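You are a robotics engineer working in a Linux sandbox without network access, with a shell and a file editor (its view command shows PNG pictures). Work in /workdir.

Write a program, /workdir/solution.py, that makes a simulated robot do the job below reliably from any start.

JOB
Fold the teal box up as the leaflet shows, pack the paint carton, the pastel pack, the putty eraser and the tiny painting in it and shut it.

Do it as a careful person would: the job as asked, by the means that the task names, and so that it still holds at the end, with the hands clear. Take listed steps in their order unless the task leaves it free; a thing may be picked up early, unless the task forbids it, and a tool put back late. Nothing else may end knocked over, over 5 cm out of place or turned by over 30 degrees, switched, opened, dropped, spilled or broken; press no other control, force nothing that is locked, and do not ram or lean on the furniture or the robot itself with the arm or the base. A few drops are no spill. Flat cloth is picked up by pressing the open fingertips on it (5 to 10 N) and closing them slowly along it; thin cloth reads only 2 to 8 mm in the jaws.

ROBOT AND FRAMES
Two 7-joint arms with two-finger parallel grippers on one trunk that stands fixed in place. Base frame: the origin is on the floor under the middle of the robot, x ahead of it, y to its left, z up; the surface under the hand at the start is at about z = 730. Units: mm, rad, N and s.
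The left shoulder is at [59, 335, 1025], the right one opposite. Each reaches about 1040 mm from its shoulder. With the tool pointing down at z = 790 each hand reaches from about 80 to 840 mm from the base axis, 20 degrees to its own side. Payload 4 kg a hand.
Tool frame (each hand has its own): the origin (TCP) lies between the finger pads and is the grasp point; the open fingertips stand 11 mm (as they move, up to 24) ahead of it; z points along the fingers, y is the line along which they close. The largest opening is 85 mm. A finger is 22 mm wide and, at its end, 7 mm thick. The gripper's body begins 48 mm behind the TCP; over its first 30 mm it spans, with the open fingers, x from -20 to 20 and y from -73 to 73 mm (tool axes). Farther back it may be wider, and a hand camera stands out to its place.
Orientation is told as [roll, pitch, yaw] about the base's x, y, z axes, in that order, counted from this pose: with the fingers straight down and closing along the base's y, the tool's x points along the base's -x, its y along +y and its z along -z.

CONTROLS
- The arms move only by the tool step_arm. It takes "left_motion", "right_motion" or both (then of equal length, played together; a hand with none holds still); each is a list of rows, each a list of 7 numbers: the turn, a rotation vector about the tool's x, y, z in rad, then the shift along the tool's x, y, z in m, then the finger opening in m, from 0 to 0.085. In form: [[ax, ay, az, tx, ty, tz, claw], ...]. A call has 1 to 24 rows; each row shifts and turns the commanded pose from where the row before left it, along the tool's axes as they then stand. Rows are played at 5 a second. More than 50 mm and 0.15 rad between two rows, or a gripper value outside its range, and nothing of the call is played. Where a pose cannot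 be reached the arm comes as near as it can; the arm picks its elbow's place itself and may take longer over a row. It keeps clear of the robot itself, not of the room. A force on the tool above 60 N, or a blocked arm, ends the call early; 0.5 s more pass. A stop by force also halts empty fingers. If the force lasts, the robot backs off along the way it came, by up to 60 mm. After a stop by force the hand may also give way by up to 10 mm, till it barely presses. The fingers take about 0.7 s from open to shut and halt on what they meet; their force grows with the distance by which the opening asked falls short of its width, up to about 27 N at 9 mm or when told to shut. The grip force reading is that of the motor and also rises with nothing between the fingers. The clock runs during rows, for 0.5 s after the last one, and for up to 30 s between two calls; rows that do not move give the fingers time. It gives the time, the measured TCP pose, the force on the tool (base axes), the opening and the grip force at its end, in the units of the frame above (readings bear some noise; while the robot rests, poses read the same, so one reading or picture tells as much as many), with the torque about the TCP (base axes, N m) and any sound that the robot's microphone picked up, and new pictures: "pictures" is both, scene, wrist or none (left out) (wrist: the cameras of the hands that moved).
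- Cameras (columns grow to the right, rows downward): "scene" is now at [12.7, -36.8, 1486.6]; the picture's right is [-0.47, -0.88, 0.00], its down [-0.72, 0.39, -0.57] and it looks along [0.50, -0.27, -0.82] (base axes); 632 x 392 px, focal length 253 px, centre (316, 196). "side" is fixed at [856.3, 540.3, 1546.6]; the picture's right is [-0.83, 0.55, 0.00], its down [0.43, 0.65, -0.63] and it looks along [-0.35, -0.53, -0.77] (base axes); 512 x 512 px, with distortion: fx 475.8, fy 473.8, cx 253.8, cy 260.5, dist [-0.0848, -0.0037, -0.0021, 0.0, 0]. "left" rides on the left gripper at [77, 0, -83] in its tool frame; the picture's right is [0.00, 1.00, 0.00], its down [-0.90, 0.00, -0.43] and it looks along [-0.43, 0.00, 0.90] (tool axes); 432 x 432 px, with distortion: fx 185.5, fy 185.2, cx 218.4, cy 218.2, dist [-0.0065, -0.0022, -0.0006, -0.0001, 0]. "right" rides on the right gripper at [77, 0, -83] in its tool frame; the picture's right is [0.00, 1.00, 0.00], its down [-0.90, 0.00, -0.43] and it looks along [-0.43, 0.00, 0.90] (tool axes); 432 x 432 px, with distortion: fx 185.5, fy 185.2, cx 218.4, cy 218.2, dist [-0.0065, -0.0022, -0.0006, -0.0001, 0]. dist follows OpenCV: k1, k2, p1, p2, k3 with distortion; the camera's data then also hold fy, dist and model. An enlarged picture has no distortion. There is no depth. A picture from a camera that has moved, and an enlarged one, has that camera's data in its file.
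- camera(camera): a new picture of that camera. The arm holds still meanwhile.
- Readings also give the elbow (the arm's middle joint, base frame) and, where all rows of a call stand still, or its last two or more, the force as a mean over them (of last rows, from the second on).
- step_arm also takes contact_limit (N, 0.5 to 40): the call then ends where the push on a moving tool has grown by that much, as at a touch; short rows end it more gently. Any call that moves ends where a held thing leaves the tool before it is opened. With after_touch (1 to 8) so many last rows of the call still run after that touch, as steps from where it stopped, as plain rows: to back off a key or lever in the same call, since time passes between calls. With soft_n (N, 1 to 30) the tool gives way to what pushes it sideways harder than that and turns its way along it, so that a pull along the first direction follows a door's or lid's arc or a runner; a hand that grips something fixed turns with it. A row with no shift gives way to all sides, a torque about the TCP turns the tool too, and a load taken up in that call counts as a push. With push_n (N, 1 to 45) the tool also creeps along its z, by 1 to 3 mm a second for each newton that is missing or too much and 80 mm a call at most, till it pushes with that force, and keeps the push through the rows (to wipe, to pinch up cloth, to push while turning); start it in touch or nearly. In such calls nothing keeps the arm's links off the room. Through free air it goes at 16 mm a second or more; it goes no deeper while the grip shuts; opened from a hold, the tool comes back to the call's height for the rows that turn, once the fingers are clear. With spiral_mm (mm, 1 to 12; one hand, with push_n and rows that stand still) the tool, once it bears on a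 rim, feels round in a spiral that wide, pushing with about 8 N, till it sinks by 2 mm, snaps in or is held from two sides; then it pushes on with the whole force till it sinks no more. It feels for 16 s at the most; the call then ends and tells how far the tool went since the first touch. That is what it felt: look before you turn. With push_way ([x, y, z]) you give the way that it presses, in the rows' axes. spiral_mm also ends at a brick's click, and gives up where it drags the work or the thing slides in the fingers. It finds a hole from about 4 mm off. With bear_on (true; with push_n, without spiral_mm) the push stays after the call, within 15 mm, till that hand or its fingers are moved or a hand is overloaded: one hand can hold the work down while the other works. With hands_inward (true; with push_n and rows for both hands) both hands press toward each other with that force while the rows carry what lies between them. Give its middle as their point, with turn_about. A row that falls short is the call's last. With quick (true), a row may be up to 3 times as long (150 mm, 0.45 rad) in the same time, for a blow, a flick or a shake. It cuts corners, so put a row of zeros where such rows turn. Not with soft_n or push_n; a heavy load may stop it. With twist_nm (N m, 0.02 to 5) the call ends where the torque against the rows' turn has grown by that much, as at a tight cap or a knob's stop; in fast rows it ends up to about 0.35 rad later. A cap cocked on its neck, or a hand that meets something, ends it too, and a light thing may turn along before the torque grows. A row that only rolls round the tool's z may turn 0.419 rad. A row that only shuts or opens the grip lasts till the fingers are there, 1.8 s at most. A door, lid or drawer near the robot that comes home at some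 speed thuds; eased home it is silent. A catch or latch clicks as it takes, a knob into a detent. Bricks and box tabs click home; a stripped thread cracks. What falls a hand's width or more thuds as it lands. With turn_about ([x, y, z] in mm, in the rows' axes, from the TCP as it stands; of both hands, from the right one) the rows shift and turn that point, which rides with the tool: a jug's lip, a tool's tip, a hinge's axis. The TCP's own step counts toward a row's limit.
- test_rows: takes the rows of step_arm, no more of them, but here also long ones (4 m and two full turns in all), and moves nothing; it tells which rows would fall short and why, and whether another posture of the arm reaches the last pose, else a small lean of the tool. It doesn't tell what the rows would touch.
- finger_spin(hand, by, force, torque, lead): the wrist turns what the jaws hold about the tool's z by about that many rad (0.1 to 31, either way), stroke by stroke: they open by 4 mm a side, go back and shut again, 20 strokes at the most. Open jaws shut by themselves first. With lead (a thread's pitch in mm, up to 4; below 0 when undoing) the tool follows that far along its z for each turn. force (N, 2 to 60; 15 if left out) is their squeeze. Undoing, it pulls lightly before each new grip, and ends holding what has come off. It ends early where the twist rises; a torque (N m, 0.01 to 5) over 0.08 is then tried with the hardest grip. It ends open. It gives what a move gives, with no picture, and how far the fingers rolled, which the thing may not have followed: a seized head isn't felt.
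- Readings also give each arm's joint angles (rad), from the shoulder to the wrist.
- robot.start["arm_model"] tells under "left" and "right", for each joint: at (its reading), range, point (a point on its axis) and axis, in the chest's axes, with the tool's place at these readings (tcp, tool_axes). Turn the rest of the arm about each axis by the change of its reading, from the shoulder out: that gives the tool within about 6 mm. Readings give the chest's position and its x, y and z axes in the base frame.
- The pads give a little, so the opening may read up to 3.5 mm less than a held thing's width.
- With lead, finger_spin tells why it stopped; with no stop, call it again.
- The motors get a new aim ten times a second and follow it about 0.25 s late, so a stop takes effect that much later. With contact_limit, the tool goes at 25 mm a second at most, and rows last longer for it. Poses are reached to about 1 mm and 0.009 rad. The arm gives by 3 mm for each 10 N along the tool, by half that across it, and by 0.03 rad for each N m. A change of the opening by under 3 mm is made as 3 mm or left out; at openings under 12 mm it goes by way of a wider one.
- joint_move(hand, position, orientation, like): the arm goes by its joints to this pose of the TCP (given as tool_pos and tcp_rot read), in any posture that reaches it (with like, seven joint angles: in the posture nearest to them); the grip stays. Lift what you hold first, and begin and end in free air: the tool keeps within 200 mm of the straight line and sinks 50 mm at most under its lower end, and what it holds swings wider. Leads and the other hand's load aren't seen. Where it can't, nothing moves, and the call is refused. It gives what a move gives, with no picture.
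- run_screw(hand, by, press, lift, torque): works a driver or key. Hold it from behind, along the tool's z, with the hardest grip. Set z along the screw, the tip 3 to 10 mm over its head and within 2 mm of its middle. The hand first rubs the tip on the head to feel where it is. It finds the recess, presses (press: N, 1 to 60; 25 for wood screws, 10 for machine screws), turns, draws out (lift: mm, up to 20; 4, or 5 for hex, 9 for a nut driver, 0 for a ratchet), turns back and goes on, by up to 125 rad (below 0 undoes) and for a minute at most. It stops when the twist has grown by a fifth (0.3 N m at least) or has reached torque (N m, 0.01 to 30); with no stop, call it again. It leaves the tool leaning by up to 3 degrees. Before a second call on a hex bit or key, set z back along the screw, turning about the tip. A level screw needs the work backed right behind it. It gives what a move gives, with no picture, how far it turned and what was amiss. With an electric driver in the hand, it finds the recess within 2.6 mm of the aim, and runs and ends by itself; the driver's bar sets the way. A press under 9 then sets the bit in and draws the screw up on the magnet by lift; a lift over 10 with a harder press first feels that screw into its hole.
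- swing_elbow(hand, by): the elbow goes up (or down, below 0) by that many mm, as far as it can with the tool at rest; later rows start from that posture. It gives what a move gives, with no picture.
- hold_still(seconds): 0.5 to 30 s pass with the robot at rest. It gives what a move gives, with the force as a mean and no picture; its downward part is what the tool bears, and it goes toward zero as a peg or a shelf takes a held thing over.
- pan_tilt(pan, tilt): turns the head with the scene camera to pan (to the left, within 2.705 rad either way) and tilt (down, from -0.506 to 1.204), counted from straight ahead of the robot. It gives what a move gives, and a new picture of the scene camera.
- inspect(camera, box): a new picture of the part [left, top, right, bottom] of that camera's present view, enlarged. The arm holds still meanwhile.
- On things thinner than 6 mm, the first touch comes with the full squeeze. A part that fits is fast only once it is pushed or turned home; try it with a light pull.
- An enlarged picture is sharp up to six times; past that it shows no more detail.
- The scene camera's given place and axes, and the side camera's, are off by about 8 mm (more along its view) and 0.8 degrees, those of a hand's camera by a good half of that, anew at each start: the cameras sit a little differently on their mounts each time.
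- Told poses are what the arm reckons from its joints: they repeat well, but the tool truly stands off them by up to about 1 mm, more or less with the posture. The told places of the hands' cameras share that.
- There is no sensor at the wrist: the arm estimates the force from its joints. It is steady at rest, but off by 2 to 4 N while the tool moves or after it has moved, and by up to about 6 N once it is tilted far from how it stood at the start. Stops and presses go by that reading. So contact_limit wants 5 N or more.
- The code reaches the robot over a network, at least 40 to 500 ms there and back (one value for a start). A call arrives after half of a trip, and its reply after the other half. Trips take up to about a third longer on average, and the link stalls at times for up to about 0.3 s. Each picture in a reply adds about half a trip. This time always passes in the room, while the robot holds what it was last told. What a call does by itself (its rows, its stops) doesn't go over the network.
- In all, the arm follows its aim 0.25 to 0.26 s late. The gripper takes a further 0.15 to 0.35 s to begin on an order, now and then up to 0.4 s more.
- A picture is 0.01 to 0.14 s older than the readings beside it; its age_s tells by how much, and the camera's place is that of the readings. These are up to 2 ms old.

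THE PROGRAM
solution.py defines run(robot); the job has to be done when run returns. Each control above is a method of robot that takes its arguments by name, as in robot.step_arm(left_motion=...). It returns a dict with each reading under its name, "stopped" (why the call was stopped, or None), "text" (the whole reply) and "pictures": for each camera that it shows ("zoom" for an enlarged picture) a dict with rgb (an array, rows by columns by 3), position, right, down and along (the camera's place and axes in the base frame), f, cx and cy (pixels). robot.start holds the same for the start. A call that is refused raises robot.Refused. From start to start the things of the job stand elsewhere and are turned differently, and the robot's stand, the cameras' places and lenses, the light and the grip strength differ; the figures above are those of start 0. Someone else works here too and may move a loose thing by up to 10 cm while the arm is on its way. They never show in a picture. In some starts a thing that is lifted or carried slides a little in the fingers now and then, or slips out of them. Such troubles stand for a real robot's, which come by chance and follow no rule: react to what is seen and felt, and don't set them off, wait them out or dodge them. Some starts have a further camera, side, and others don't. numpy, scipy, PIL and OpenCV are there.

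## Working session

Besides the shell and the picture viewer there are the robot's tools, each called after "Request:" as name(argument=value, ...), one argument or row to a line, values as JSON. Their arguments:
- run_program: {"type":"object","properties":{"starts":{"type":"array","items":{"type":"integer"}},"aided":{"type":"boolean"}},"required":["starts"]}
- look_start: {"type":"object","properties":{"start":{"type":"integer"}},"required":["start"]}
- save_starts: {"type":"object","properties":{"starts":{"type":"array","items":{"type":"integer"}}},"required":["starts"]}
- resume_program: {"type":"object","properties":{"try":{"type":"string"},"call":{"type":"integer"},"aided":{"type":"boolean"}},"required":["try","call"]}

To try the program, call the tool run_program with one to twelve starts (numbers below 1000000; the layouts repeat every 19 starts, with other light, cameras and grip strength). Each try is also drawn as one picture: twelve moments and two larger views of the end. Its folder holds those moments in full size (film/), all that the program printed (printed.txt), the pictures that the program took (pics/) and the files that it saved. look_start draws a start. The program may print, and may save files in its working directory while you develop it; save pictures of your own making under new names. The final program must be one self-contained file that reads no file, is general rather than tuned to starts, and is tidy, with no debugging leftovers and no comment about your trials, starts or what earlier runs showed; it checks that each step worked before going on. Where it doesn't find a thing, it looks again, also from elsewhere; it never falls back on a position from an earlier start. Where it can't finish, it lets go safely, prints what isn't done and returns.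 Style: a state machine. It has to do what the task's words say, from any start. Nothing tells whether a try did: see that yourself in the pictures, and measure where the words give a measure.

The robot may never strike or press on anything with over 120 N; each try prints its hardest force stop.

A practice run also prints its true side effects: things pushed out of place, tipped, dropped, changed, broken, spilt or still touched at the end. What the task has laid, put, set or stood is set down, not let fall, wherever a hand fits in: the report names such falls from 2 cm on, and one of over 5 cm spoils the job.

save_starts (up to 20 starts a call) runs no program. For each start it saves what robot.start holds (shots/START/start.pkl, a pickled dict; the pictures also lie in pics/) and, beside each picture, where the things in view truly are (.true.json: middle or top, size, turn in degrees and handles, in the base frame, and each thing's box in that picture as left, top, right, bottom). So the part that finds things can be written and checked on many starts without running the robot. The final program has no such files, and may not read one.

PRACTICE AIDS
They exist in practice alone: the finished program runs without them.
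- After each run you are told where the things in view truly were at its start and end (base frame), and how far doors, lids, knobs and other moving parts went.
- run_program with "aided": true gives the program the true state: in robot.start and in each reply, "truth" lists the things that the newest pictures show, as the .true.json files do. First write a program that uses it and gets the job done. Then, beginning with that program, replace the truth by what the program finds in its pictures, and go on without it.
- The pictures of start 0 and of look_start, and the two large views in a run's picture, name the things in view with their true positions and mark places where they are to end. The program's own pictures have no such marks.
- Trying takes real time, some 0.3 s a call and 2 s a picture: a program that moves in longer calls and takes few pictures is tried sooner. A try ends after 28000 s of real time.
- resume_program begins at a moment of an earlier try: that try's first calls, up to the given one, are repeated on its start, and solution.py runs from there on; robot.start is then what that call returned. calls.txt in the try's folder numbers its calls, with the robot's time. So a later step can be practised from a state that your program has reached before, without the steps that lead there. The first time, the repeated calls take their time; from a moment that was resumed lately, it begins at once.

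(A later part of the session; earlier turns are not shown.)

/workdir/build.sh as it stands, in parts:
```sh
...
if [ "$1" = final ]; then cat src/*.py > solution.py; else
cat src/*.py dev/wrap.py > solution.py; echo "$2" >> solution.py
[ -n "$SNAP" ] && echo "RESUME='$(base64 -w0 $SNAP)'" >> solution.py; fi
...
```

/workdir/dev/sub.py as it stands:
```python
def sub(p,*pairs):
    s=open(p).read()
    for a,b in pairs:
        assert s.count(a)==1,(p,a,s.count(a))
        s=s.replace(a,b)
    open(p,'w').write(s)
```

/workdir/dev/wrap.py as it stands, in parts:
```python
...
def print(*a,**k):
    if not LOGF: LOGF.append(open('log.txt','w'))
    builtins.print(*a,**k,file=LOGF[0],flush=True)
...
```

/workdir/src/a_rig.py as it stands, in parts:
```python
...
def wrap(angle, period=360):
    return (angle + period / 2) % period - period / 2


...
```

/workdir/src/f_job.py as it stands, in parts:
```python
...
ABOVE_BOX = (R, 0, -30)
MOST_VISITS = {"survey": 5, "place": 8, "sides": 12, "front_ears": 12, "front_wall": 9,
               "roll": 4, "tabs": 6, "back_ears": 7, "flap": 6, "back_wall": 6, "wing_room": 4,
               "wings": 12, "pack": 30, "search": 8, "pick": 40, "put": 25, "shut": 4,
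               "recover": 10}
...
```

Request:
run_program(
  starts=[171,172,174,178,179,180,181],
  aided=true,
)

```text
start 171: the program ran to its end; ended at 1373 s after 479 calls; force stops 0; side effects: none; picture: runs/081_start171/film.png
truly, at the start (base frame, mm): teal box middle [501.0, 105.0, 731.0], turned -13.0 degrees; paint carton middle [368.0, -324.0, 740.0], turned 117.0 degrees; teal box inside top [501.0, 107.0, 733.0], turned -13.0 degrees; pastel pack middle [537.0, -263.0, 739.0], turned 101.0 degrees; putty eraser middle [642.0, -262.0, 738.0], turned -108.0 degrees; tiny painting middle [593.0, -140.0, 738.0], turned -158.0 degrees; teal box right side middle [624.0, 78.0, 731.0], turned to 0.0 degrees (shut 90.0, open 0.0); teal box back wall middle [524.0, 208.0, 731.0], turned to -0.0 degrees (shut 90.0, open 0.0); teal box front wall middle [478.0, 2.0, 731.0], turned to -0.0 degrees (shut 90.0, open 0.0); teal box right back ear middle [646.0, 181.0, 731.0], turned to 0.0 degrees (shut 90.0, open 0.0); teal box wall top middle [472.0, -25.0, 731.0], turned to -0.0 degrees (shut 90.0, open 0.0); teal box right front ear middle [600.0, -27.0, 731.0], turned to -0.0 degrees (shut 90.0, open 0.0); teal box left side middle [378.0, 132.0, 731.0], turned to 0.0 degrees (shut 90.0, open 0.0); teal box inner wall middle [466.0, -51.0, 731.0], turned to 0.0 degrees (shut 90.0, open 0.0); teal box left back ear middle [401.0, 235.0, 731.0], turned to 0.0 degrees (shut 90.0, open 0.0); teal box left front ear middle [355.0, 28.0, 731.0], turned to -0.0 degrees (shut 90.0, open 0.0)
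truly, at the end (base frame, mm): teal box middle [458.0, 140.0, 731.0], turned -2.0 degrees; paint carton middle [402.0, 143.0, 743.0], turned 87.0 degrees; teal box inside top [458.0, 141.0, 733.0], turned -2.0 degrees; pastel pack middle [458.0, 121.0, 742.0], turned 88.0 degrees; putty eraser middle [462.0, 182.0, 741.0], turned 177.0 degrees; tiny painting middle [515.0, 138.0, 741.0], turned -92.0 degrees; teal box wall top middle [455.0, 61.0, 780.0], turned to 85.3 degrees (shut 90.0, open 0.0); teal box front wall middle [455.0, 58.0, 756.0], turned to 89.4 degrees (shut 90.0, open 0.0); teal box inner wall middle [455.0, 65.0, 756.0], turned to 93.9 degrees (shut 90.0, open 0.0); teal box lid flap middle [455.0, 70.0, 756.0], turned to 85.5 degrees (shut 90.0, open 0.0); teal box right front ear middle [527.0, 58.0, 756.0], turned to 89.6 degrees (shut 90.0, open 0.0); teal box left front ear middle [382.0, 64.0, 756.0], turned to 89.6 degrees (shut 90.0, open 0.0); teal box lid middle [458.0, 147.0, 777.0], turned to 94.1 degrees (shut 90.0, open 0.0); teal box right side middle [560.0, 135.0, 756.0], turned to 89.4 degrees (shut 90.0, open 0.0); teal box right lid wing middle [555.0, 140.0, 759.0], turned to 89.6 degrees (shut 90.0, open 0.0); teal box left side middle [356.0, 144.0, 756.0], turned to 89.4 degrees (shut 90.0, open 0.0)
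truly, parts that move: teal box right side turns from 90 (shut) to 0 (open) degrees: 0 at the start, 0 to 143 on the way, 89.4 at the end; teal box back wall turns from 90 (shut) to 0 (open) degrees: -0 at the start, -1.1 to 90.5 on the way, 87.5 at the end; teal box front wall turns from 90 (shut) to 0 (open) degrees: -0 at the start, -0.2 to 90.6 on the way, 89.4 at the end; teal box right back ear turns from 90 (shut) to 0 (open) degrees: 0 at the start, -19.3 to 147.8 on the way, 89.5 at the end; teal box wall top turns from 90 (shut) to 0 (open) degrees: -0 at the start, -0 to 89.3 on the way, 85.3 at the end; teal box right front ear turns from 90 (shut) to 0 (open) degrees: -0 at the start, -19.3 to 155.8 on the way, 89.6 at the end; teal box left side turns from 90 (shut) to 0 (open) degrees: 0 at the start, 0 to 146.8 on the way, 89.4 at the end; teal box inner wall turns from 90 (shut) to 0 (open) degrees: 0 at the start, 0 to 126.5 on the way, 93.9 at the end
END done #479 t1372 RS=89 BW=88 FW=89 RBE=90 WT=85 RFE=90 LS=89 IW=94 LBE=89 LFE=90 LWg=90 FL=86 LID=94 RWg=90 | survey1 place2 sides7 front_ears4 front_wall3 roll1 tabs1 back_ears3 flap2 back_wall2 wing_room1 wings5 pack5 pick4 put4 shut1 | stops 0

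start 172: the program ran to its end; ended at 1158 s after 461 calls; force stops 0; side effects: none; picture: runs/081_start172/film.png
truly, at the start (base frame, mm): teal box middle [501.0, 121.0, 731.0], turned 147.0 degrees; paint carton middle [511.0, -327.0, 740.0], turned 153.0 degrees; teal box inside top [500.0, 120.0, 733.0], turned 147.0 degrees; pastel pack middle [509.0, -236.0, 739.0], turned -37.0 degrees; putty eraser middle [564.0, -136.0, 738.0], turned 138.0 degrees; tiny painting middle [748.0, -311.0, 738.0], turned -100.0 degrees; teal box left lid wing middle [485.0, -117.0, 731.0], turned to 0.0 degrees (shut 90.0, open 0.0); teal box back wall middle [444.0, 32.0, 731.0], turned to -0.0 degrees (shut 90.0, open 0.0); teal box right side middle [396.0, 189.0, 731.0], turned to 0.0 degrees (shut 90.0, open 0.0); teal box right back ear middle [339.0, 101.0, 731.0], turned to 0.0 degrees (shut 90.0, open 0.0); teal box lid flap middle [338.0, -133.0, 731.0], turned to 0.0 degrees (shut 90.0, open 0.0); teal box front wall middle [559.0, 210.0, 731.0], turned to -0.0 degrees (shut 90.0, open 0.0); teal box right front ear middle [454.0, 280.0, 731.0], turned to -0.0 degrees (shut 90.0, open 0.0); teal box wall top middle [573.0, 233.0, 731.0], turned to -0.0 degrees (shut 90.0, open 0.0); teal box left side middle [607.0, 53.0, 731.0], turned to 0.0 degrees (shut 90.0, open 0.0); teal box lid middle [390.0, -52.0, 731.0], turned to -0.0 degrees (shut 90.0, open 0.0)
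truly, at the end (base frame, mm): teal box middle [455.0, 138.0, 731.0], turned 0.0 degrees; paint carton middle [399.0, 139.0, 743.0], turned 91.0 degrees; teal box inside top [455.0, 140.0, 733.0], turned 0.0 degrees; pastel pack middle [457.0, 118.0, 742.0], turned -89.0 degrees; putty eraser middle [455.0, 181.0, 741.0], turned -180.0 degrees; tiny painting middle [511.0, 138.0, 741.0], turned -90.0 degrees; teal box wall top middle [456.0, 59.0, 780.0], turned to 87.5 degrees (shut 90.0, open 0.0); teal box front wall middle [456.0, 56.0, 756.0], turned to 89.4 degrees (shut 90.0, open 0.0); teal box inner wall middle [456.0, 63.0, 756.0], turned to 91.6 degrees (shut 90.0, open 0.0); teal box lid flap middle [456.0, 68.0, 759.0], turned to 86.8 degrees (shut 90.0, open 0.0); teal box left front ear middle [383.0, 59.0, 756.0], turned to 89.6 degrees (shut 90.0, open 0.0); teal box right front ear middle [528.0, 60.0, 756.0], turned to 89.6 degrees (shut 90.0, open 0.0); teal box lid middle [455.0, 145.0, 779.0], turned to 92.8 degrees (shut 90.0, open 0.0); teal box left lid wing middle [358.0, 142.0, 761.0], turned to 89.1 degrees (shut 90.0, open 0.0); teal box right lid wing middle [553.0, 142.0, 761.0], turned to 88.5 degrees (shut 90.0, open 0.0); teal box left side middle [354.0, 137.0, 756.0], turned to 89.2 degrees (shut 90.0, open 0.0)
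truly, parts that move: teal box left lid wing turns from 90 (shut) to 0 (open) degrees: 0 at the start, 0 to 150.3 on the way, 89.1 at the end; teal box back wall turns from 90 (shut) to 0 (open) degrees: -0 at the start, -1.1 to 90.8 on the way, 87.4 at the end; teal box right side turns from 90 (shut) to 0 (open) degrees: 0 at the start, -0.2 to 141.3 on the way, 89.2 at the end; teal box right back ear turns from 90 (shut) to 0 (open) degrees: 0 at the start, -14 to 147.7 on the way, 89.4 at the end; teal box lid flap turns from 90 (shut) to 0 (open) degrees: 0 at the start, 0 to 105.6 on the way, 86.8 at the end; teal box front wall turns from 90 (shut) to 0 (open) degrees: -0 at the start, -0.1 to 90.6 on the way, 89.4 at the end; teal box right front ear turns from 90 (shut) to 0 (open) degrees: -0 at the start, -14 to 144 on the way, 89.6 at the end; teal box wall top turns from 90 (shut) to 0 (open) degrees: -0 at the start, -0 to 89.8 on the way, 87.5 at the end
END done #461 t1158 LWg=90 BW=87 RS=89 RBE=89 FL=87 FW=89 RFE=90 WT=88 LS=89 LID=93 IW=92 LBE=89 LFE=90 RWg=88 | survey1 place3 sides5 front_ears3 front_wall3 roll1 tabs1 back_ears3 flap3 back_wall2 wing_room1 wings5 pack5 pick4 put4 shut1 | stops 0

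start 174: the program ran to its end; ended at 1306 s after 460 calls; force stops 0; side effects: none; picture: runs/081_start174/film.png
truly, at the start (base frame, mm): teal box middle [451.0, 8.0, 731.0], turned 24.0 degrees; paint carton middle [358.0, -314.0, 740.0], turned 36.0 degrees; teal box inside top [450.0, 9.0, 733.0], turned 24.0 degrees; pastel pack middle [459.0, -351.0, 739.0], turned -179.0 degrees; putty eraser middle [597.0, -217.0, 738.0], turned 115.0 degrees; tiny painting middle [627.0, -385.0, 738.0], turned -68.0 degrees; teal box back wall middle [408.0, 104.0, 731.0], turned to -0.0 degrees (shut 90.0, open 0.0); teal box left back ear middle [293.0, 53.0, 731.0], turned to 0.0 degrees (shut 90.0, open 0.0); teal box left side middle [336.0, -43.0, 731.0], turned to 0.0 degrees (shut 90.0, open 0.0); teal box lid middle [367.0, 196.0, 731.0], turned to 0.0 degrees (shut 90.0, open 0.0); teal box left lid wing middle [260.0, 152.0, 731.0], turned to 0.0 degrees (shut 90.0, open 0.0); teal box front wall middle [494.0, -89.0, 731.0], turned to -0.0 degrees (shut 90.0, open 0.0); teal box left front ear middle [380.0, -141.0, 731.0], turned to -0.0 degrees (shut 90.0, open 0.0); teal box right back ear middle [522.0, 155.0, 731.0], turned to 0.0 degrees (shut 90.0, open 0.0); teal box right side middle [566.0, 59.0, 731.0], turned to 0.0 degrees (shut 90.0, open 0.0); teal box wall top middle [505.0, -114.0, 731.0], turned to -0.0 degrees (shut 90.0, open 0.0)
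truly, at the end (base frame, mm): teal box middle [448.0, 133.0, 731.0], turned -1.0 degrees; paint carton middle [392.0, 133.0, 743.0], turned -91.0 degrees; teal box inside top [448.0, 135.0, 733.0], turned -1.0 degrees; pastel pack middle [449.0, 114.0, 742.0], turned 89.0 degrees; putty eraser middle [449.0, 177.0, 741.0], turned 179.0 degrees; tiny painting middle [505.0, 133.0, 741.0], turned -90.0 degrees; teal box wall top middle [447.0, 55.0, 780.0], turned to 86.5 degrees (shut 90.0, open 0.0); teal box front wall middle [447.0, 52.0, 756.0], turned to 89.4 degrees (shut 90.0, open 0.0); teal box inner wall middle [447.0, 59.0, 756.0], turned to 92.7 degrees (shut 90.0, open 0.0); teal box lid flap middle [447.0, 63.0, 757.0], turned to 85.9 degrees (shut 90.0, open 0.0); teal box right front ear middle [520.0, 54.0, 756.0], turned to 89.6 degrees (shut 90.0, open 0.0); teal box left front ear middle [375.0, 56.0, 756.0], turned to 89.6 degrees (shut 90.0, open 0.0); teal box lid middle [448.0, 141.0, 778.0], turned to 93.7 degrees (shut 90.0, open 0.0); teal box right side middle [550.0, 132.0, 756.0], turned to 89.4 degrees (shut 90.0, open 0.0); teal box right lid wing middle [546.0, 137.0, 759.0], turned to 88.2 degrees (shut 90.0, open 0.0); teal box left side middle [346.0, 135.0, 756.0], turned to 89.4 degrees (shut 90.0, open 0.0)
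truly, parts that move: teal box back wall turns from 90 (shut) to 0 (open) degrees: -0 at the start, -1.1 to 90.7 on the way, 87.4 at the end; teal box left back ear turns from 90 (shut) to 0 (open) degrees: 0 at the start, -30.1 to 146.3 on the way, 89.4 at the end; teal box left side turns from 90 (shut) to 0 (open) degrees: 0 at the start, -0.1 to 147.2 on the way, 89.4 at the end; teal box lid turns from 90 (shut) to 0 (open) degrees: 0 at the start, -0.5 to 93.7 on the way, 93.7 at the end; teal box left lid wing turns from 90 (shut) to 0 (open) degrees: 0 at the start, 0 to 152.8 on the way, 90.7 at the end; teal box front wall turns from 90 (shut) to 0 (open) degrees: -0 at the start, -0.1 to 90.6 on the way, 89.4 at the end; teal box left front ear turns from 90 (shut) to 0 (open) degrees: -0 at the start, -30.1 to 147.4 on the way, 89.6 at the end; teal box right back ear turns from 90 (shut) to 0 (open) degrees: 0 at the start, -12.7 to 148.7 on the way, 89.5 at the end
END done #460 t1306 BW=87 LBE=89 LS=89 LID=94 LWg=92 FW=89 LFE=90 RBE=90 RS=89 WT=86 RWg=88 IW=93 FL=86 RFE=90 | survey1 place3 sides5 front_ears3 front_wall3 roll1 tabs1 back_ears3 flap2 back_wall2 wing_room1 wings5 pack6 pick6 put4 shut1 | stops 0

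start 178: the program ran to its end; ended at 1113 s after 445 calls; force stops 0; side effects: none; picture: runs/081_start178/film.png
truly, at the start (base frame, mm): teal box middle [431.0, -78.0, 731.0], turned -1.0 degrees; paint carton middle [381.0, -495.0, 740.0], turned 119.0 degrees; teal box inside top [431.0, -77.0, 733.0], turned -1.0 degrees; pastel pack middle [453.0, -373.0, 739.0], turned -114.0 degrees; putty eraser middle [637.0, -299.0, 738.0], turned 6.0 degrees; tiny painting middle [626.0, -490.0, 738.0], turned -119.0 degrees; teal box back wall middle [432.0, 27.0, 731.0], turned to -0.0 degrees (shut 90.0, open 0.0); teal box left side middle [305.0, -76.0, 731.0], turned to 0.0 degrees (shut 90.0, open 0.0); teal box left back ear middle [307.0, 29.0, 731.0], turned to 0.0 degrees (shut 90.0, open 0.0); teal box inner wall middle [428.0, -238.0, 731.0], turned to -0.0 degrees (shut 90.0, open 0.0); teal box wall top middle [429.0, -212.0, 731.0], turned to -0.0 degrees (shut 90.0, open 0.0); teal box front wall middle [429.0, -184.0, 731.0], turned to -0.0 degrees (shut 90.0, open 0.0); teal box lid middle [434.0, 128.0, 731.0], turned to 0.0 degrees (shut 90.0, open 0.0); teal box left lid wing middle [319.0, 133.0, 731.0], turned to 0.0 degrees (shut 90.0, open 0.0); teal box left front ear middle [304.0, -184.0, 731.0], turned to -0.0 degrees (shut 90.0, open 0.0); teal box right side middle [556.0, -80.0, 731.0], turned to 0.0 degrees (shut 90.0, open 0.0)
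truly, at the end (base frame, mm): teal box middle [432.0, 158.0, 731.0], turned -1.0 degrees; paint carton middle [374.0, 159.0, 743.0], turned -91.0 degrees; teal box inside top [432.0, 160.0, 733.0], turned -1.0 degrees; pastel pack middle [432.0, 139.0, 742.0], turned -91.0 degrees; putty eraser middle [430.0, 200.0, 741.0], turned -1.0 degrees; tiny painting middle [490.0, 157.0, 741.0], turned -91.0 degrees; teal box wall top middle [430.0, 79.0, 780.0], turned to 87.3 degrees (shut 90.0, open 0.0); teal box front wall middle [430.0, 76.0, 756.0], turned to 89.4 degrees (shut 90.0, open 0.0); teal box inner wall middle [430.0, 83.0, 756.0], turned to 91.8 degrees (shut 90.0, open 0.0); teal box lid flap middle [430.0, 88.0, 753.0], turned to 84.8 degrees (shut 90.0, open 0.0); teal box right front ear middle [502.0, 78.0, 756.0], turned to 89.6 degrees (shut 90.0, open 0.0); teal box left front ear middle [358.0, 81.0, 756.0], turned to 89.6 degrees (shut 90.0, open 0.0); teal box lid middle [432.0, 165.0, 776.0], turned to 94.9 degrees (shut 90.0, open 0.0); teal box right side middle [533.0, 156.0, 756.0], turned to 89.6 degrees (shut 90.0, open 0.0); teal box right lid wing middle [528.0, 161.0, 758.0], turned to 91.1 degrees (shut 90.0, open 0.0); teal box left side middle [330.0, 160.0, 756.0], turned to 89.6 degrees (shut 90.0, open 0.0)
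truly, parts that move: teal box back wall turns from 90 (shut) to 0 (open) degrees: -0 at the start, -1.1 to 90.8 on the way, 87.5 at the end; teal box left side turns from 90 (shut) to 0 (open) degrees: 0 at the start, 0 to 145.1 on the way, 89.6 at the end; teal box left back ear turns from 90 (shut) to 0 (open) degrees: 0 at the start, -25 to 151.9 on the way, 89.6 at the end; teal box inner wall turns from 90 (shut) to 0 (open) degrees: -0 at the start, -0 to 125.6 on the way, 91.8 at the end; teal box wall top turns from 90 (shut) to 0 (open) degrees: -0 at the start, -0 to 89.7 on the way, 87.3 at the end; teal box front wall turns from 90 (shut) to 0 (open) degrees: -0 at the start, -0.2 to 90.7 on the way, 89.4 at the end; teal box lid turns from 90 (shut) to 0 (open) degrees: 0 at the start, -0.5 to 94.9 on the way, 94.9 at the end; teal box left lid wing turns from 90 (shut) to 0 (open) degrees: 0 at the start, 0 to 147.5 on the way, 88 at the end
END done #445 t1113 BW=88 LS=89 LBE=89 IW=92 WT=87 FW=89 LID=95 LWg=88 LFE=90 RS=90 RFE=90 FL=85 RBE=90 RWg=91 | survey1 place2 sides5 front_ears3 front_wall3 roll1 tabs1 back_ears3 flap2 back_wall2 wing_room1 wings5 pack5 pick4 put4 shut1 | stops 0

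start 179: the program ran to its end; ended at 1266 s after 450 calls; force stops 0; side effects: none; picture: runs/081_start179/film.png
truly, at the start (base frame, mm): teal box middle [472.0, -52.0, 731.0], turned -9.0 degrees; paint carton middle [472.0, -381.0, 740.0], turned -160.0 degrees; teal box inside top [472.0, -51.0, 733.0], turned -9.0 degrees; pastel pack middle [706.0, -351.0, 739.0], turned 19.0 degrees; putty eraser middle [568.0, -301.0, 738.0], turned 84.0 degrees; tiny painting middle [685.0, -261.0, 738.0], turned 23.0 degrees; teal box back wall middle [489.0, 52.0, 731.0], turned to -0.0 degrees (shut 90.0, open 0.0); teal box right back ear middle [612.0, 31.0, 731.0], turned to 0.0 degrees (shut 90.0, open 0.0); teal box lid middle [505.0, 151.0, 731.0], turned to 0.0 degrees (shut 90.0, open 0.0); teal box right side middle [596.0, -73.0, 731.0], turned to 0.0 degrees (shut 90.0, open 0.0); teal box right lid wing middle [619.0, 136.0, 731.0], turned to 0.0 degrees (shut 90.0, open 0.0); teal box left back ear middle [365.0, 72.0, 731.0], turned to 0.0 degrees (shut 90.0, open 0.0); teal box left lid wing middle [391.0, 173.0, 731.0], turned to 0.0 degrees (shut 90.0, open 0.0); teal box left side middle [348.0, -32.0, 731.0], turned to 0.0 degrees (shut 90.0, open 0.0); teal box lid flap middle [520.0, 246.0, 731.0], turned to 0.0 degrees (shut 90.0, open 0.0); teal box front wall middle [455.0, -157.0, 731.0], turned to -0.0 degrees (shut 90.0, open 0.0)
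truly, at the end (base frame, mm): teal box middle [462.0, 130.0, 731.0], turned -2.0 degrees; paint carton middle [405.0, 133.0, 743.0], turned 86.0 degrees; teal box inside top [462.0, 132.0, 733.0], turned -2.0 degrees; pastel pack middle [461.0, 111.0, 742.0], turned -92.0 degrees; putty eraser middle [464.0, 177.0, 741.0], turned -2.0 degrees; tiny painting middle [514.0, 130.0, 741.0], turned 88.0 degrees; teal box wall top middle [459.0, 51.0, 780.0], turned to 87.3 degrees (shut 90.0, open 0.0); teal box front wall middle [459.0, 48.0, 756.0], turned to 89.4 degrees (shut 90.0, open 0.0); teal box inner wall middle [459.0, 55.0, 756.0], turned to 91.9 degrees (shut 90.0, open 0.0); teal box lid flap middle [459.0, 60.0, 758.0], turned to 86.4 degrees (shut 90.0, open 0.0); teal box right front ear middle [531.0, 49.0, 756.0], turned to 89.6 degrees (shut 90.0, open 0.0); teal box left front ear middle [386.0, 54.0, 756.0], turned to 89.6 degrees (shut 90.0, open 0.0); teal box lid middle [462.0, 137.0, 779.0], turned to 93.2 degrees (shut 90.0, open 0.0); teal box right lid wing middle [559.0, 131.0, 760.0], turned to 89.4 degrees (shut 90.0, open 0.0); teal box right side middle [563.0, 126.0, 756.0], turned to 89.3 degrees (shut 90.0, open 0.0); teal box left lid wing middle [365.0, 137.0, 760.0], turned to 89.6 degrees (shut 90.0, open 0.0)
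truly, parts that move: teal box back wall turns from 90 (shut) to 0 (open) degrees: -0 at the start, -1.2 to 90.7 on the way, 87.4 at the end; teal box right back ear turns from 90 (shut) to 0 (open) degrees: 0 at the start, -13.2 to 145.9 on the way, 89.4 at the end; teal box lid turns from 90 (shut) to 0 (open) degrees: 0 at the start, -0.5 to 93.2 on the way, 93.2 at the end; teal box right side turns from 90 (shut) to 0 (open) degrees: 0 at the start, 0 to 140.9 on the way, 89.3 at the end; teal box right lid wing turns from 90 (shut) to 0 (open) degrees: 0 at the start, 0 to 153.7 on the way, 89.4 at the end; teal box left back ear turns from 90 (shut) to 0 (open) degrees: 0 at the start, -27.9 to 146.3 on the way, 89.4 at the end; teal box left lid wing turns from 90 (shut) to 0 (open) degrees: 0 at the start, -0.5 to 153.1 on the way, 89.6 at the end; teal box left side turns from 90 (shut) to 0 (open) degrees: 0 at the start, 0 to 146.7 on the way, 89.1 at the end
END done #450 t1266 BW=87 RBE=89 LID=93 RS=89 RWg=89 LBE=89 LWg=90 LS=89 FL=86 FW=89 IW=92 WT=87 RFE=90 LFE=90 | survey1 place2 sides6 front_ears3 front_wall3 roll1 tabs1 back_ears3 flap2 back_wall2 wing_room1 wings5 pack5 pick4 put4 shut1 | stops 0

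start 180: the program ran to its end; ended at 1212 s after 451 calls; force stops 0; side effects: none; picture: runs/081_start180/film.png
truly, at the start (base frame, mm): teal box middle [457.0, 26.0, 731.0], turned 13.0 degrees; paint carton middle [376.0, -256.0, 740.0], turned -92.0 degrees; teal box inside top [457.0, 28.0, 733.0], turned 13.0 degrees; pastel pack middle [467.0, -280.0, 739.0], turned 160.0 degrees; putty eraser middle [623.0, -182.0, 738.0], turned -119.0 degrees; tiny painting middle [544.0, -397.0, 738.0], turned -23.0 degrees; teal box left side middle [335.0, -3.0, 731.0], turned to 0.0 degrees (shut 90.0, open 0.0); teal box left back ear middle [311.0, 100.0, 731.0], turned to 0.0 degrees (shut 90.0, open 0.0); teal box left front ear middle [360.0, -107.0, 731.0], turned to -0.0 degrees (shut 90.0, open 0.0); teal box back wall middle [433.0, 129.0, 731.0], turned to -0.0 degrees (shut 90.0, open 0.0); teal box front wall middle [482.0, -76.0, 731.0], turned to -0.0 degrees (shut 90.0, open 0.0); teal box wall top middle [488.0, -103.0, 731.0], turned to -0.0 degrees (shut 90.0, open 0.0); teal box inner wall middle [494.0, -129.0, 731.0], turned to -0.0 degrees (shut 90.0, open 0.0); teal box left lid wing middle [296.0, 203.0, 731.0], turned to 0.0 degrees (shut 90.0, open 0.0); teal box right side middle [579.0, 56.0, 731.0], turned to 0.0 degrees (shut 90.0, open 0.0); teal box lid middle [409.0, 227.0, 731.0], turned to -0.0 degrees (shut 90.0, open 0.0)
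truly, at the end (base frame, mm): teal box middle [461.0, 149.0, 731.0], turned -1.0 degrees; paint carton middle [406.0, 148.0, 743.0], turned -91.0 degrees; teal box inside top [461.0, 151.0, 733.0], turned -1.0 degrees; pastel pack middle [464.0, 128.0, 742.0], turned 89.0 degrees; putty eraser middle [464.0, 190.0, 741.0], turned -1.0 degrees; tiny painting middle [517.0, 145.0, 741.0], turned -90.0 degrees; teal box wall top middle [460.0, 71.0, 780.0], turned to 85.5 degrees (shut 90.0, open 0.0); teal box front wall middle [460.0, 67.0, 756.0], turned to 89.4 degrees (shut 90.0, open 0.0); teal box inner wall middle [461.0, 74.0, 756.0], turned to 93.7 degrees (shut 90.0, open 0.0); teal box lid flap middle [461.0, 79.0, 758.0], turned to 86.5 degrees (shut 90.0, open 0.0); teal box right front ear middle [533.0, 70.0, 756.0], turned to 89.6 degrees (shut 90.0, open 0.0); teal box left front ear middle [388.0, 71.0, 756.0], turned to 89.6 degrees (shut 90.0, open 0.0); teal box lid middle [461.0, 156.0, 779.0], turned to 93.1 degrees (shut 90.0, open 0.0); teal box right lid wing middle [558.0, 152.0, 760.0], turned to 91.2 degrees (shut 90.0, open 0.0); teal box right side middle [563.0, 148.0, 756.0], turned to 89.3 degrees (shut 90.0, open 0.0); teal box left lid wing middle [364.0, 154.0, 760.0], turned to 88.1 degrees (shut 90.0, open 0.0)
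truly, parts that move: teal box left side turns from 90 (shut) to 0 (open) degrees: 0 at the start, 0 to 146.7 on the way, 89.3 at the end; teal box left back ear turns from 90 (shut) to 0 (open) degrees: 0 at the start, -27.9 to 147.4 on the way, 89.4 at the end; teal box left front ear turns from 90 (shut) to 0 (open) degrees: -0 at the start, -28 to 143.3 on the way, 89.6 at the end; teal box back wall turns from 90 (shut) to 0 (open) degrees: -0 at the start, -1.3 to 90.9 on the way, 87.4 at the end; teal box front wall turns from 90 (shut) to 0 (open) degrees: -0 at the start, -0.1 to 90.7 on the way, 89.4 at the end; teal box wall top turns from 90 (shut) to 0 (open) degrees: -0 at the start, -0 to 89.5 on the way, 85.5 at the end; teal box inner wall turns from 90 (shut) to 0 (open) degrees: -0 at the start, -0 to 123.9 on the way, 93.7 at the end; teal box left lid wing turns from 90 (shut) to 0 (open) degrees: 0 at the start, 0 to 147.7 on the way, 88.1 at the end
END done #451 t1212 LS=89 LBE=89 LFE=90 BW=87 FW=89 WT=86 IW=94 LWg=88 RS=89 LID=93 FL=86 RWg=91 RBE=89 RFE=90 | survey1 place2 sides6 front_ears3 front_wall3 roll1 tabs1 back_ears3 flap2 back_wall2 wing_room1 wings5 pack5 pick4 put4 shut1 | stops 0

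start 181: the program ran to its end; ended at 1132 s after 436 calls; force stops 0; side effects: none; picture: runs/081_start181/film.png
truly, at the start (base frame, mm): teal box middle [485.0, -20.0, 731.0], turned 4.0 degrees; paint carton middle [447.0, -363.0, 740.0], turned 146.0 degrees; teal box inside top [485.0, -19.0, 733.0], turned 4.0 degrees; pastel pack middle [601.0, -254.0, 739.0], turned 96.0 degrees; putty eraser middle [328.0, -189.0, 738.0], turned -65.0 degrees; tiny painting middle [425.0, -265.0, 738.0], turned 17.0 degrees; teal box left back ear middle [353.0, 76.0, 731.0], turned to 0.0 degrees (shut 90.0, open 0.0); teal box left side middle [360.0, -29.0, 731.0], turned to 0.0 degrees (shut 90.0, open 0.0); teal box back wall middle [478.0, 85.0, 731.0], turned to -0.0 degrees (shut 90.0, open 0.0); teal box inner wall middle [496.0, -180.0, 731.0], turned to 0.0 degrees (shut 90.0, open 0.0); teal box left lid wing middle [356.0, 181.0, 731.0], turned to 0.0 degrees (shut 90.0, open 0.0); teal box left front ear middle [367.0, -136.0, 731.0], turned to -0.0 degrees (shut 90.0, open 0.0); teal box lid middle [472.0, 185.0, 731.0], turned to 0.0 degrees (shut 90.0, open 0.0); teal box wall top middle [494.0, -153.0, 731.0], turned to -0.0 degrees (shut 90.0, open 0.0); teal box front wall middle [492.0, -126.0, 731.0], turned to -0.0 degrees (shut 90.0, open 0.0); teal box right back ear middle [603.0, 93.0, 731.0], turned to 0.0 degrees (shut 90.0, open 0.0)
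truly, at the end (base frame, mm): teal box middle [459.0, 152.0, 731.0], turned -1.0 degrees; paint carton middle [404.0, 153.0, 743.0], turned 89.0 degrees; teal box inside top [459.0, 154.0, 733.0], turned -1.0 degrees; pastel pack middle [460.0, 132.0, 742.0], turned 89.0 degrees; putty eraser middle [463.0, 194.0, 741.0], turned 179.0 degrees; tiny painting middle [516.0, 152.0, 741.0], turned 89.0 degrees; teal box wall top middle [458.0, 74.0, 780.0], turned to 86.0 degrees (shut 90.0, open 0.0); teal box front wall middle [458.0, 71.0, 756.0], turned to 89.4 degrees (shut 90.0, open 0.0); teal box inner wall middle [458.0, 78.0, 756.0], turned to 93.2 degrees (shut 90.0, open 0.0); teal box lid flap middle [458.0, 82.0, 753.0], turned to 84.6 degrees (shut 90.0, open 0.0); teal box right front ear middle [530.0, 73.0, 756.0], turned to 89.6 degrees (shut 90.0, open 0.0); teal box left front ear middle [385.0, 76.0, 756.0], turned to 89.6 degrees (shut 90.0, open 0.0); teal box lid middle [459.0, 160.0, 776.0], turned to 95.0 degrees (shut 90.0, open 0.0); teal box right side middle [561.0, 150.0, 756.0], turned to 89.6 degrees (shut 90.0, open 0.0); teal box right lid wing middle [556.0, 155.0, 758.0], turned to 91.6 degrees (shut 90.0, open 0.0); teal box left side middle [358.0, 155.0, 756.0], turned to 89.6 degrees (shut 90.0, open 0.0)
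truly, parts that move: teal box left back ear turns from 90 (shut) to 0 (open) degrees: 0 at the start, -27.9 to 146.5 on the way, 89.5 at the end; teal box left side turns from 90 (shut) to 0 (open) degrees: 0 at the start, 0 to 146.7 on the way, 89.6 at the end; teal box back wall turns from 90 (shut) to 0 (open) degrees: -0 at the start, -1.2 to 90.5 on the way, 87.5 at the end; teal box inner wall turns from 90 (shut) to 0 (open) degrees: 0 at the start, 0 to 124.2 on the way, 93.2 at the end; teal box left lid wing turns from 90 (shut) to 0 (open) degrees: 0 at the start, -0.2 to 152.2 on the way, 88.9 at the end; teal box left front ear turns from 90 (shut) to 0 (open) degrees: -0 at the start, -28 to 144.7 on the way, 89.6 at the end; teal box lid turns from 90 (shut) to 0 (open) degrees: 0 at the start, -0.5 to 95 on the way, 95 at the end; teal box wall top turns from 90 (shut) to 0 (open) degrees: -0 at the start, -0 to 89.5 on the way, 86 at the end
END done #436 t1132 LBE=89 LS=89 BW=88 IW=93 LWg=89 LFE=90 LID=95 WT=86 FW=89 RBE=89 FL=85 RFE=90 RWg=92 RS=90 | survey1 place2 sides5 front_ears3 front_wall3 roll1 tabs1 back_ears3 flap2 back_wall2 wing_room1 wings5 pack5 pick4 put4 shut1 | stops 0
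```

```bash
cd /workdir; for s in 171 172 174 178 179 180 181; do echo "#### $s $(grep -A1 ' set_back #' runs/081_start$s/log.txt | grep -o 'LID [0-9-]*/.*' | head -1) true $(sed -n '/ set_back #/,/== pack/p' runs/081_start$s/log.txt | grep -o 'LID=[0-9-]*' | head -1) last $(sed -n '/== wings/,/== pack/p' runs/081_start$s/log.txt | grep -o 'BW [0-9/]* [LR]Wg [0-9]*' | tr '\n' ';')"; done; sed -n '/== sides/,/== front_wall/p' runs/081_start171/log.txt | grep -v '^==' | cut -c1-150; sed -n '/== flap/,/== back_wall/p' runs/081_start172/log.txt | cut -c1-200; for s in 179 180; do sed -n '/== sides/,/== front_ears/p' runs/081_start$s/log.txt | grep -E 'lift|\| [RL]S ' | cut -c1-170; done
```

```text
#### 171 LID 17/24? BW 43/45 true LID=14 last BW 40/44 RWg 54;BW 42/44 RWg 90;BW 41/44 LWg 55;BW 41/44 LWg 88;
#### 172 LID 14/4? BW 43/45 true LID=14 last BW 42/44 RWg 54;BW 43/44 RWg 88;BW 41/45 LWg 52;BW 41/43 LWg 88;
#### 174 LID 12/4? BW 43/45 true LID=12 last BW 42/42 RWg 54;BW 42/42 RWg 86;BW 42/45 LWg 58;BW 44/44 LWg 94;
#### 178 LID 18/4? BW 43/45 true LID=12 last BW 38/43 RWg 51;BW 37/42 RWg 85;BW 37/40 LWg 57;BW 38/43 LWg 88;
#### 179 LID 18/4? BW 43/45 true LID=12 last BW 37/42 RWg 50;BW 36/41 RWg 85;BW 33/39 LWg 56;BW 33/40 LWg 87;
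#### 180 LID 18/6? BW 43/45 true LID=15 last BW 42/45 RWg 52;BW 40/45 RWg 84;BW 40/45 LWg 55;BW 40/45 LWg 83;
#### 181 LID 20/25? BW 43/45 true LID=15 last BW 40/44 RWg 54;BW 42/44 RWg 97;BW 38/45 LWg 56;BW 41/44 LWg 94;
  #43 sh 0.93 mv [-0.  -0.1] err [ 0.2 -0.1] -0.3 |  |
  #47 sh 0.93 mv [0.1 0.3] err [-0.1  0. ] -0.3 |  |
   lift (4.6,-0.0 F-0,1) (-1.0,0.1 F4,0) (-1.9,0.5 F9,0) (-2.6,2.1 F13,-1) (-3.0,3.3 F16,-0) (-3.8,3.3 F18,-1) (-35.7,45.3 F7,10)
  #58 sh 0.96 mv [-1.1  0.6] err [0.5 0.2] -0.3 | RS=35 | RS 30/35
  #67 sh 0.96 mv [-0.2 -0.5] err [0.3 0.1] -0.2 | RS=85 RBE=-8 RFE=-8 | RS 83/85 RFE -6/-8 RBE -6/-8
  #74 sh 0.96 mv [-0.8 -1.8] err [ 0.2 -0. ] 0.0 |  |
  #78 sh 0.96 mv [ 0. -0.] err [-0.1 -0.1] 0.0 |  |
   lift (6.6,0.1 F-1,0) (-0.2,0.0 F9,4) (-0.3,0.1 F15,4) (-0.6,0.3 F17,2) (-39.1,43.4 F-0,1)
  #87 sh 0.96 mv [0.9 0.3] err [-0.2  0. ] -0.2 |  | LS 2/0
   lift (5.7,0.2 F-1,-0) (-0.2,0.0 F6,7) (-0.3,0.2 F11,2) (-0.4,0.1 F16,3) (-1.0,0.2 F16,1) (-1.7,0.1 F17,1) (-40.6,43.0 F1,0)
  #98 sh 0.97 mv [1.9 0.2] err [ 0.1 -0.2] -0.3 | LS=2 | LS 3/2
   lift (6.0,0.2 F-0,1) (0.1,-0.2 F7,7) (-0.1,-0.1 F13,3) (-0.4,0.2 F17,2) (-0.6,0.7 F18,1) (-37.8,42.3 F5,4)
  #108 sh 0.96 mv [0.8 0.3] err [0.1 0.1] -0.2 | LS=38 | LS 36/38
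  #117 sh 0.94 mv [0.6 0.1] err [-0.2  0.2] -0.3 | LS=88 LBE=-14 LFE=-14 | LS 88/88 LFE -14/-14 LBE -14/-14
  #124 sh 0.91 mv [-3.3 -2.4] err [-0.3  0. ] -0.2 |  |
  #128 sh 0.88 mv [ 0.  -0.2] err [-0.3 -0.1] -0.1 |  |
  #137 sh 0.89 mv [0.6 0. ] err [ 0.1 -0.5] -0.1 | RS=69 RFE=77 | RS 68/69 RFE 78/77
  #146 sh 0.89 mv [-1.   0.1] err [0.1 0.1] -0.1 | RS=85 | RS 84/85
  #155 sh 0.89 mv [ 0.2 -0.1] err [ 0.1 -0.3] 0.0 | RS=74 RFE=91 | RS 73/74 RFE 92/91
  #164 sh 0.88 mv [-0.8 -0.1] err [ 0.3 -0.1] -0.2 | RS=85 | RS 84/85
  #173 sh 0.90 mv [0.1 0.1] err [ 0.  -0.2] -0.2 | LS=82 LFE=87 | LS 82/82 LFE 88/87
  #182 sh 0.90 mv [ 0.6 -0.3] err [-0.  -0.5] 0.0 | LS=88 | LS 87/88
== flap #237 t610
  #243 sh 0.94 mv [-2.2 -2.4] err [1.6 0.4] -0.1 |  |
  #247 sh 0.89 mv [-0.4  0.5] err [ 0.5 -0.2] 0.0 |  |
   lift (4.8,-0.1 F-0,0) (-1.4,-0.1 F4,2) (-1.9,-0.1 F11,0) (-2.4,-0.1 F15,1) (-2.7,-0.1 F18,1) (-42.9,33.1 F2,0)
  #257 sh 0.90 mv [0.6 0.3] err [1.1 0.4] -0.2 |  | FL 3/0
== flap #257 t646
   lift (5.9,-0.2 F2,2) (-1.4,0.1 F5,5) (-2.2,-0.1 F8,1) (-2.9,-0.1 F13,1) (-3.9,-0.1 F18,2) (-4.1,-0.1 F19,2) (-43.6,39.3 F5,17)
  #268 sh 0.84 mv [-0.1 -1.3] err [0.4 0.3] -0.2 | FL=44 | FL 42/44
== flap #268 t665
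== back_wall #268 t665
   lift (3.4,0.0 F1,2) (-1.2,0.0 F6,3) (-2.0,0.5 F11,0) (-2.4,1.4 F15,-1) (-3.0,2.7 F17,-0) (-3.6,3.2 F18,-0) (-36.1,45.3 F8,10)
  #58 sh 0.95 mv [-0.6  0.6] err [0.5 1.9] -0.0 | RS=34 | RS 30/34
  #67 sh 0.96 mv [-0.  -0.1] err [0.5 1.8] -0.0 | RS=84 | RS 83/84 RFE 0/-1 RBE -2/-1
   lift (4.9,0.1 F-2,4) (0.2,0.1 F8,5) (0.1,0.1 F13,7) (-0.4,0.1 F17,6) (-40.1,41.8 F0,1)
  #87 sh 0.97 mv [ 0.9 -0. ] err [-0.2  1.5] -0.2 | LS=3 | LS 2/3
   lift (6.9,0.2 F-2,3) (-0.3,0.2 F5,10) (-0.5,0.4 F11,4) (-0.7,0.2 F16,5) (-0.9,0.2 F16,5) (-1.3,0.5 F16,4) (-39.0,41.9 F4,1)
  #98 sh 0.96 mv [1.9 0.5] err [0.4 1.8] -0.1 | LS=39 | LS 37/39
  #107 sh 0.96 mv [ 0.7 -0.1] err [0.  1.5] -0.0 | LBE=-13 LS=88 LFE=-13 | LS 87/88 LFE -14/-13 LBE -14/-13
   lift (4.0,0.0 F-1,2) (-1.5,-0.2 F4,0) (-2.1,0.6 F10,0) (-2.9,1.9 F14,-1) (-3.1,2.1 F15,-1) (-3.7,3.0 F16,-1) (-35.9,45.4 F7,8)
  #58 sh 0.96 mv [-0.6  0.5] err [ 0.6 -1.2] 0.1 | RS=34 | RS 32/34
  #67 sh 0.96 mv [-0.6 -0.1] err [ 0.3 -1.4] -0.0 | RS=85 RBE=-6 RFE=-6 | RS 82/85 RFE -5/-6 RBE -4/-6
   lift (3.7,-0.1 F1,1) (0.2,-0.2 F7,6) (0.1,0.0 F13,2) (-0.8,0.1 F18,4) (-1.4,0.2 F18,2) (-2.5,0.2 F19,1) (-40.8,41.5 F-0,1)
  #89 sh 0.97 mv [ 2.2 -0.1] err [-0.4 -1.8] 0.1 | LS=3 | LS 2/3
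   lift (6.2,-0.1 F0,3) (-0.2,-0.2 F7,7) (-0.4,0.0 F13,6) (-0.6,-0.1 F19,7) (-0.8,0.6 F20,3) (-38.0,42.2 F4,2)
  #99 sh 0.96 mv [1.2 0.3] err [ 0.5 -1.5] -0.0 | LS=38 | LS 36/38
  #108 sh 0.97 mv [ 0.8 -0.3] err [ 0.5 -1.8] 0.2 | LS=88 LBE=-13 LFE=-13 | LS 87/88 LFE -13/-13 LBE -14/-13
```

```bash
cd /workdir; python3 - <<'E'
import glob,re,collections
for f in sorted(glob.glob('runs/06[0-49]_*/log.txt')+glob.glob('runs/079_*/log.txt')+glob.glob('runs/081_*/log.txt')):
    t=open(f).read();c=collections.OrderedDict()
    for m in re.finditer(r'   lift .*\n.*\| (\w+) (-?\d+)/',t): c.setdefault(m[1],[]).append(int(m[2]))
    x={k:v for k,v in c.items() if len(v)>1}
    if x: print(f[5:17],x)
print(len(glob.glob('runs/06[0-49]_*/log.txt')+glob.glob('runs/079_*/log.txt')+glob.glob('runs/081_*/log.txt')))
E
```

```text
060_start51/ {'LWg': [2, 38]}
061_start55/ {'RS': [3, 28]}
063_start106 {'LWg': [6, 36]}
064_start117 {'RS': [2, 3, 30], 'LWg': [3, 37]}
064_start120 {'LS': [2, 36], 'LWg': [5, 34]}
064_start121 {'LWg': [3, 36]}
064_start124 {'FL': [1, 42]}
069_start137 {'LS': [2, 34], 'FL': [3, 42]}
069_start138 {'RS': [2, 2, 2, 2, 2, 4, 2, 2, 4, 2, 2, 2]}
069_start144 {'LS': [2, 34]}
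079_start158 {'LS': [2, 36]}
081_start171 {'LS': [2, 3, 36]}
081_start172 {'FL': [3, 42]}
081_start179 {'LS': [2, 37]}
081_start180 {'LS': [2, 36]}
41
```

```bash
cd /workdir; python3 - <<'E'
exec(open('dev/sub.py').read())
sub('src/f_job.py',('''MOST_VISITS = {"survey": 5, "place": 8, "sides": 12, "front_ears": 12, "front_wall": 9,
               "roll": 4, "tabs": 6, "back_ears": 7, "flap": 6, "back_wall": 6, "wing_room": 4,
''','''MOST_VISITS = {"survey": 5, "place": 8, "sides": 18, "front_ears": 12, "front_wall": 12,
               "roll": 4, "tabs": 6, "back_ears": 7, "flap": 10, "back_wall": 6, "wing_room": 4,
'''))
sub('dev/wrap.py',('MAXV=14','MAXV=40'))
E
./build.sh dev ""
```

```text
(no output)
```

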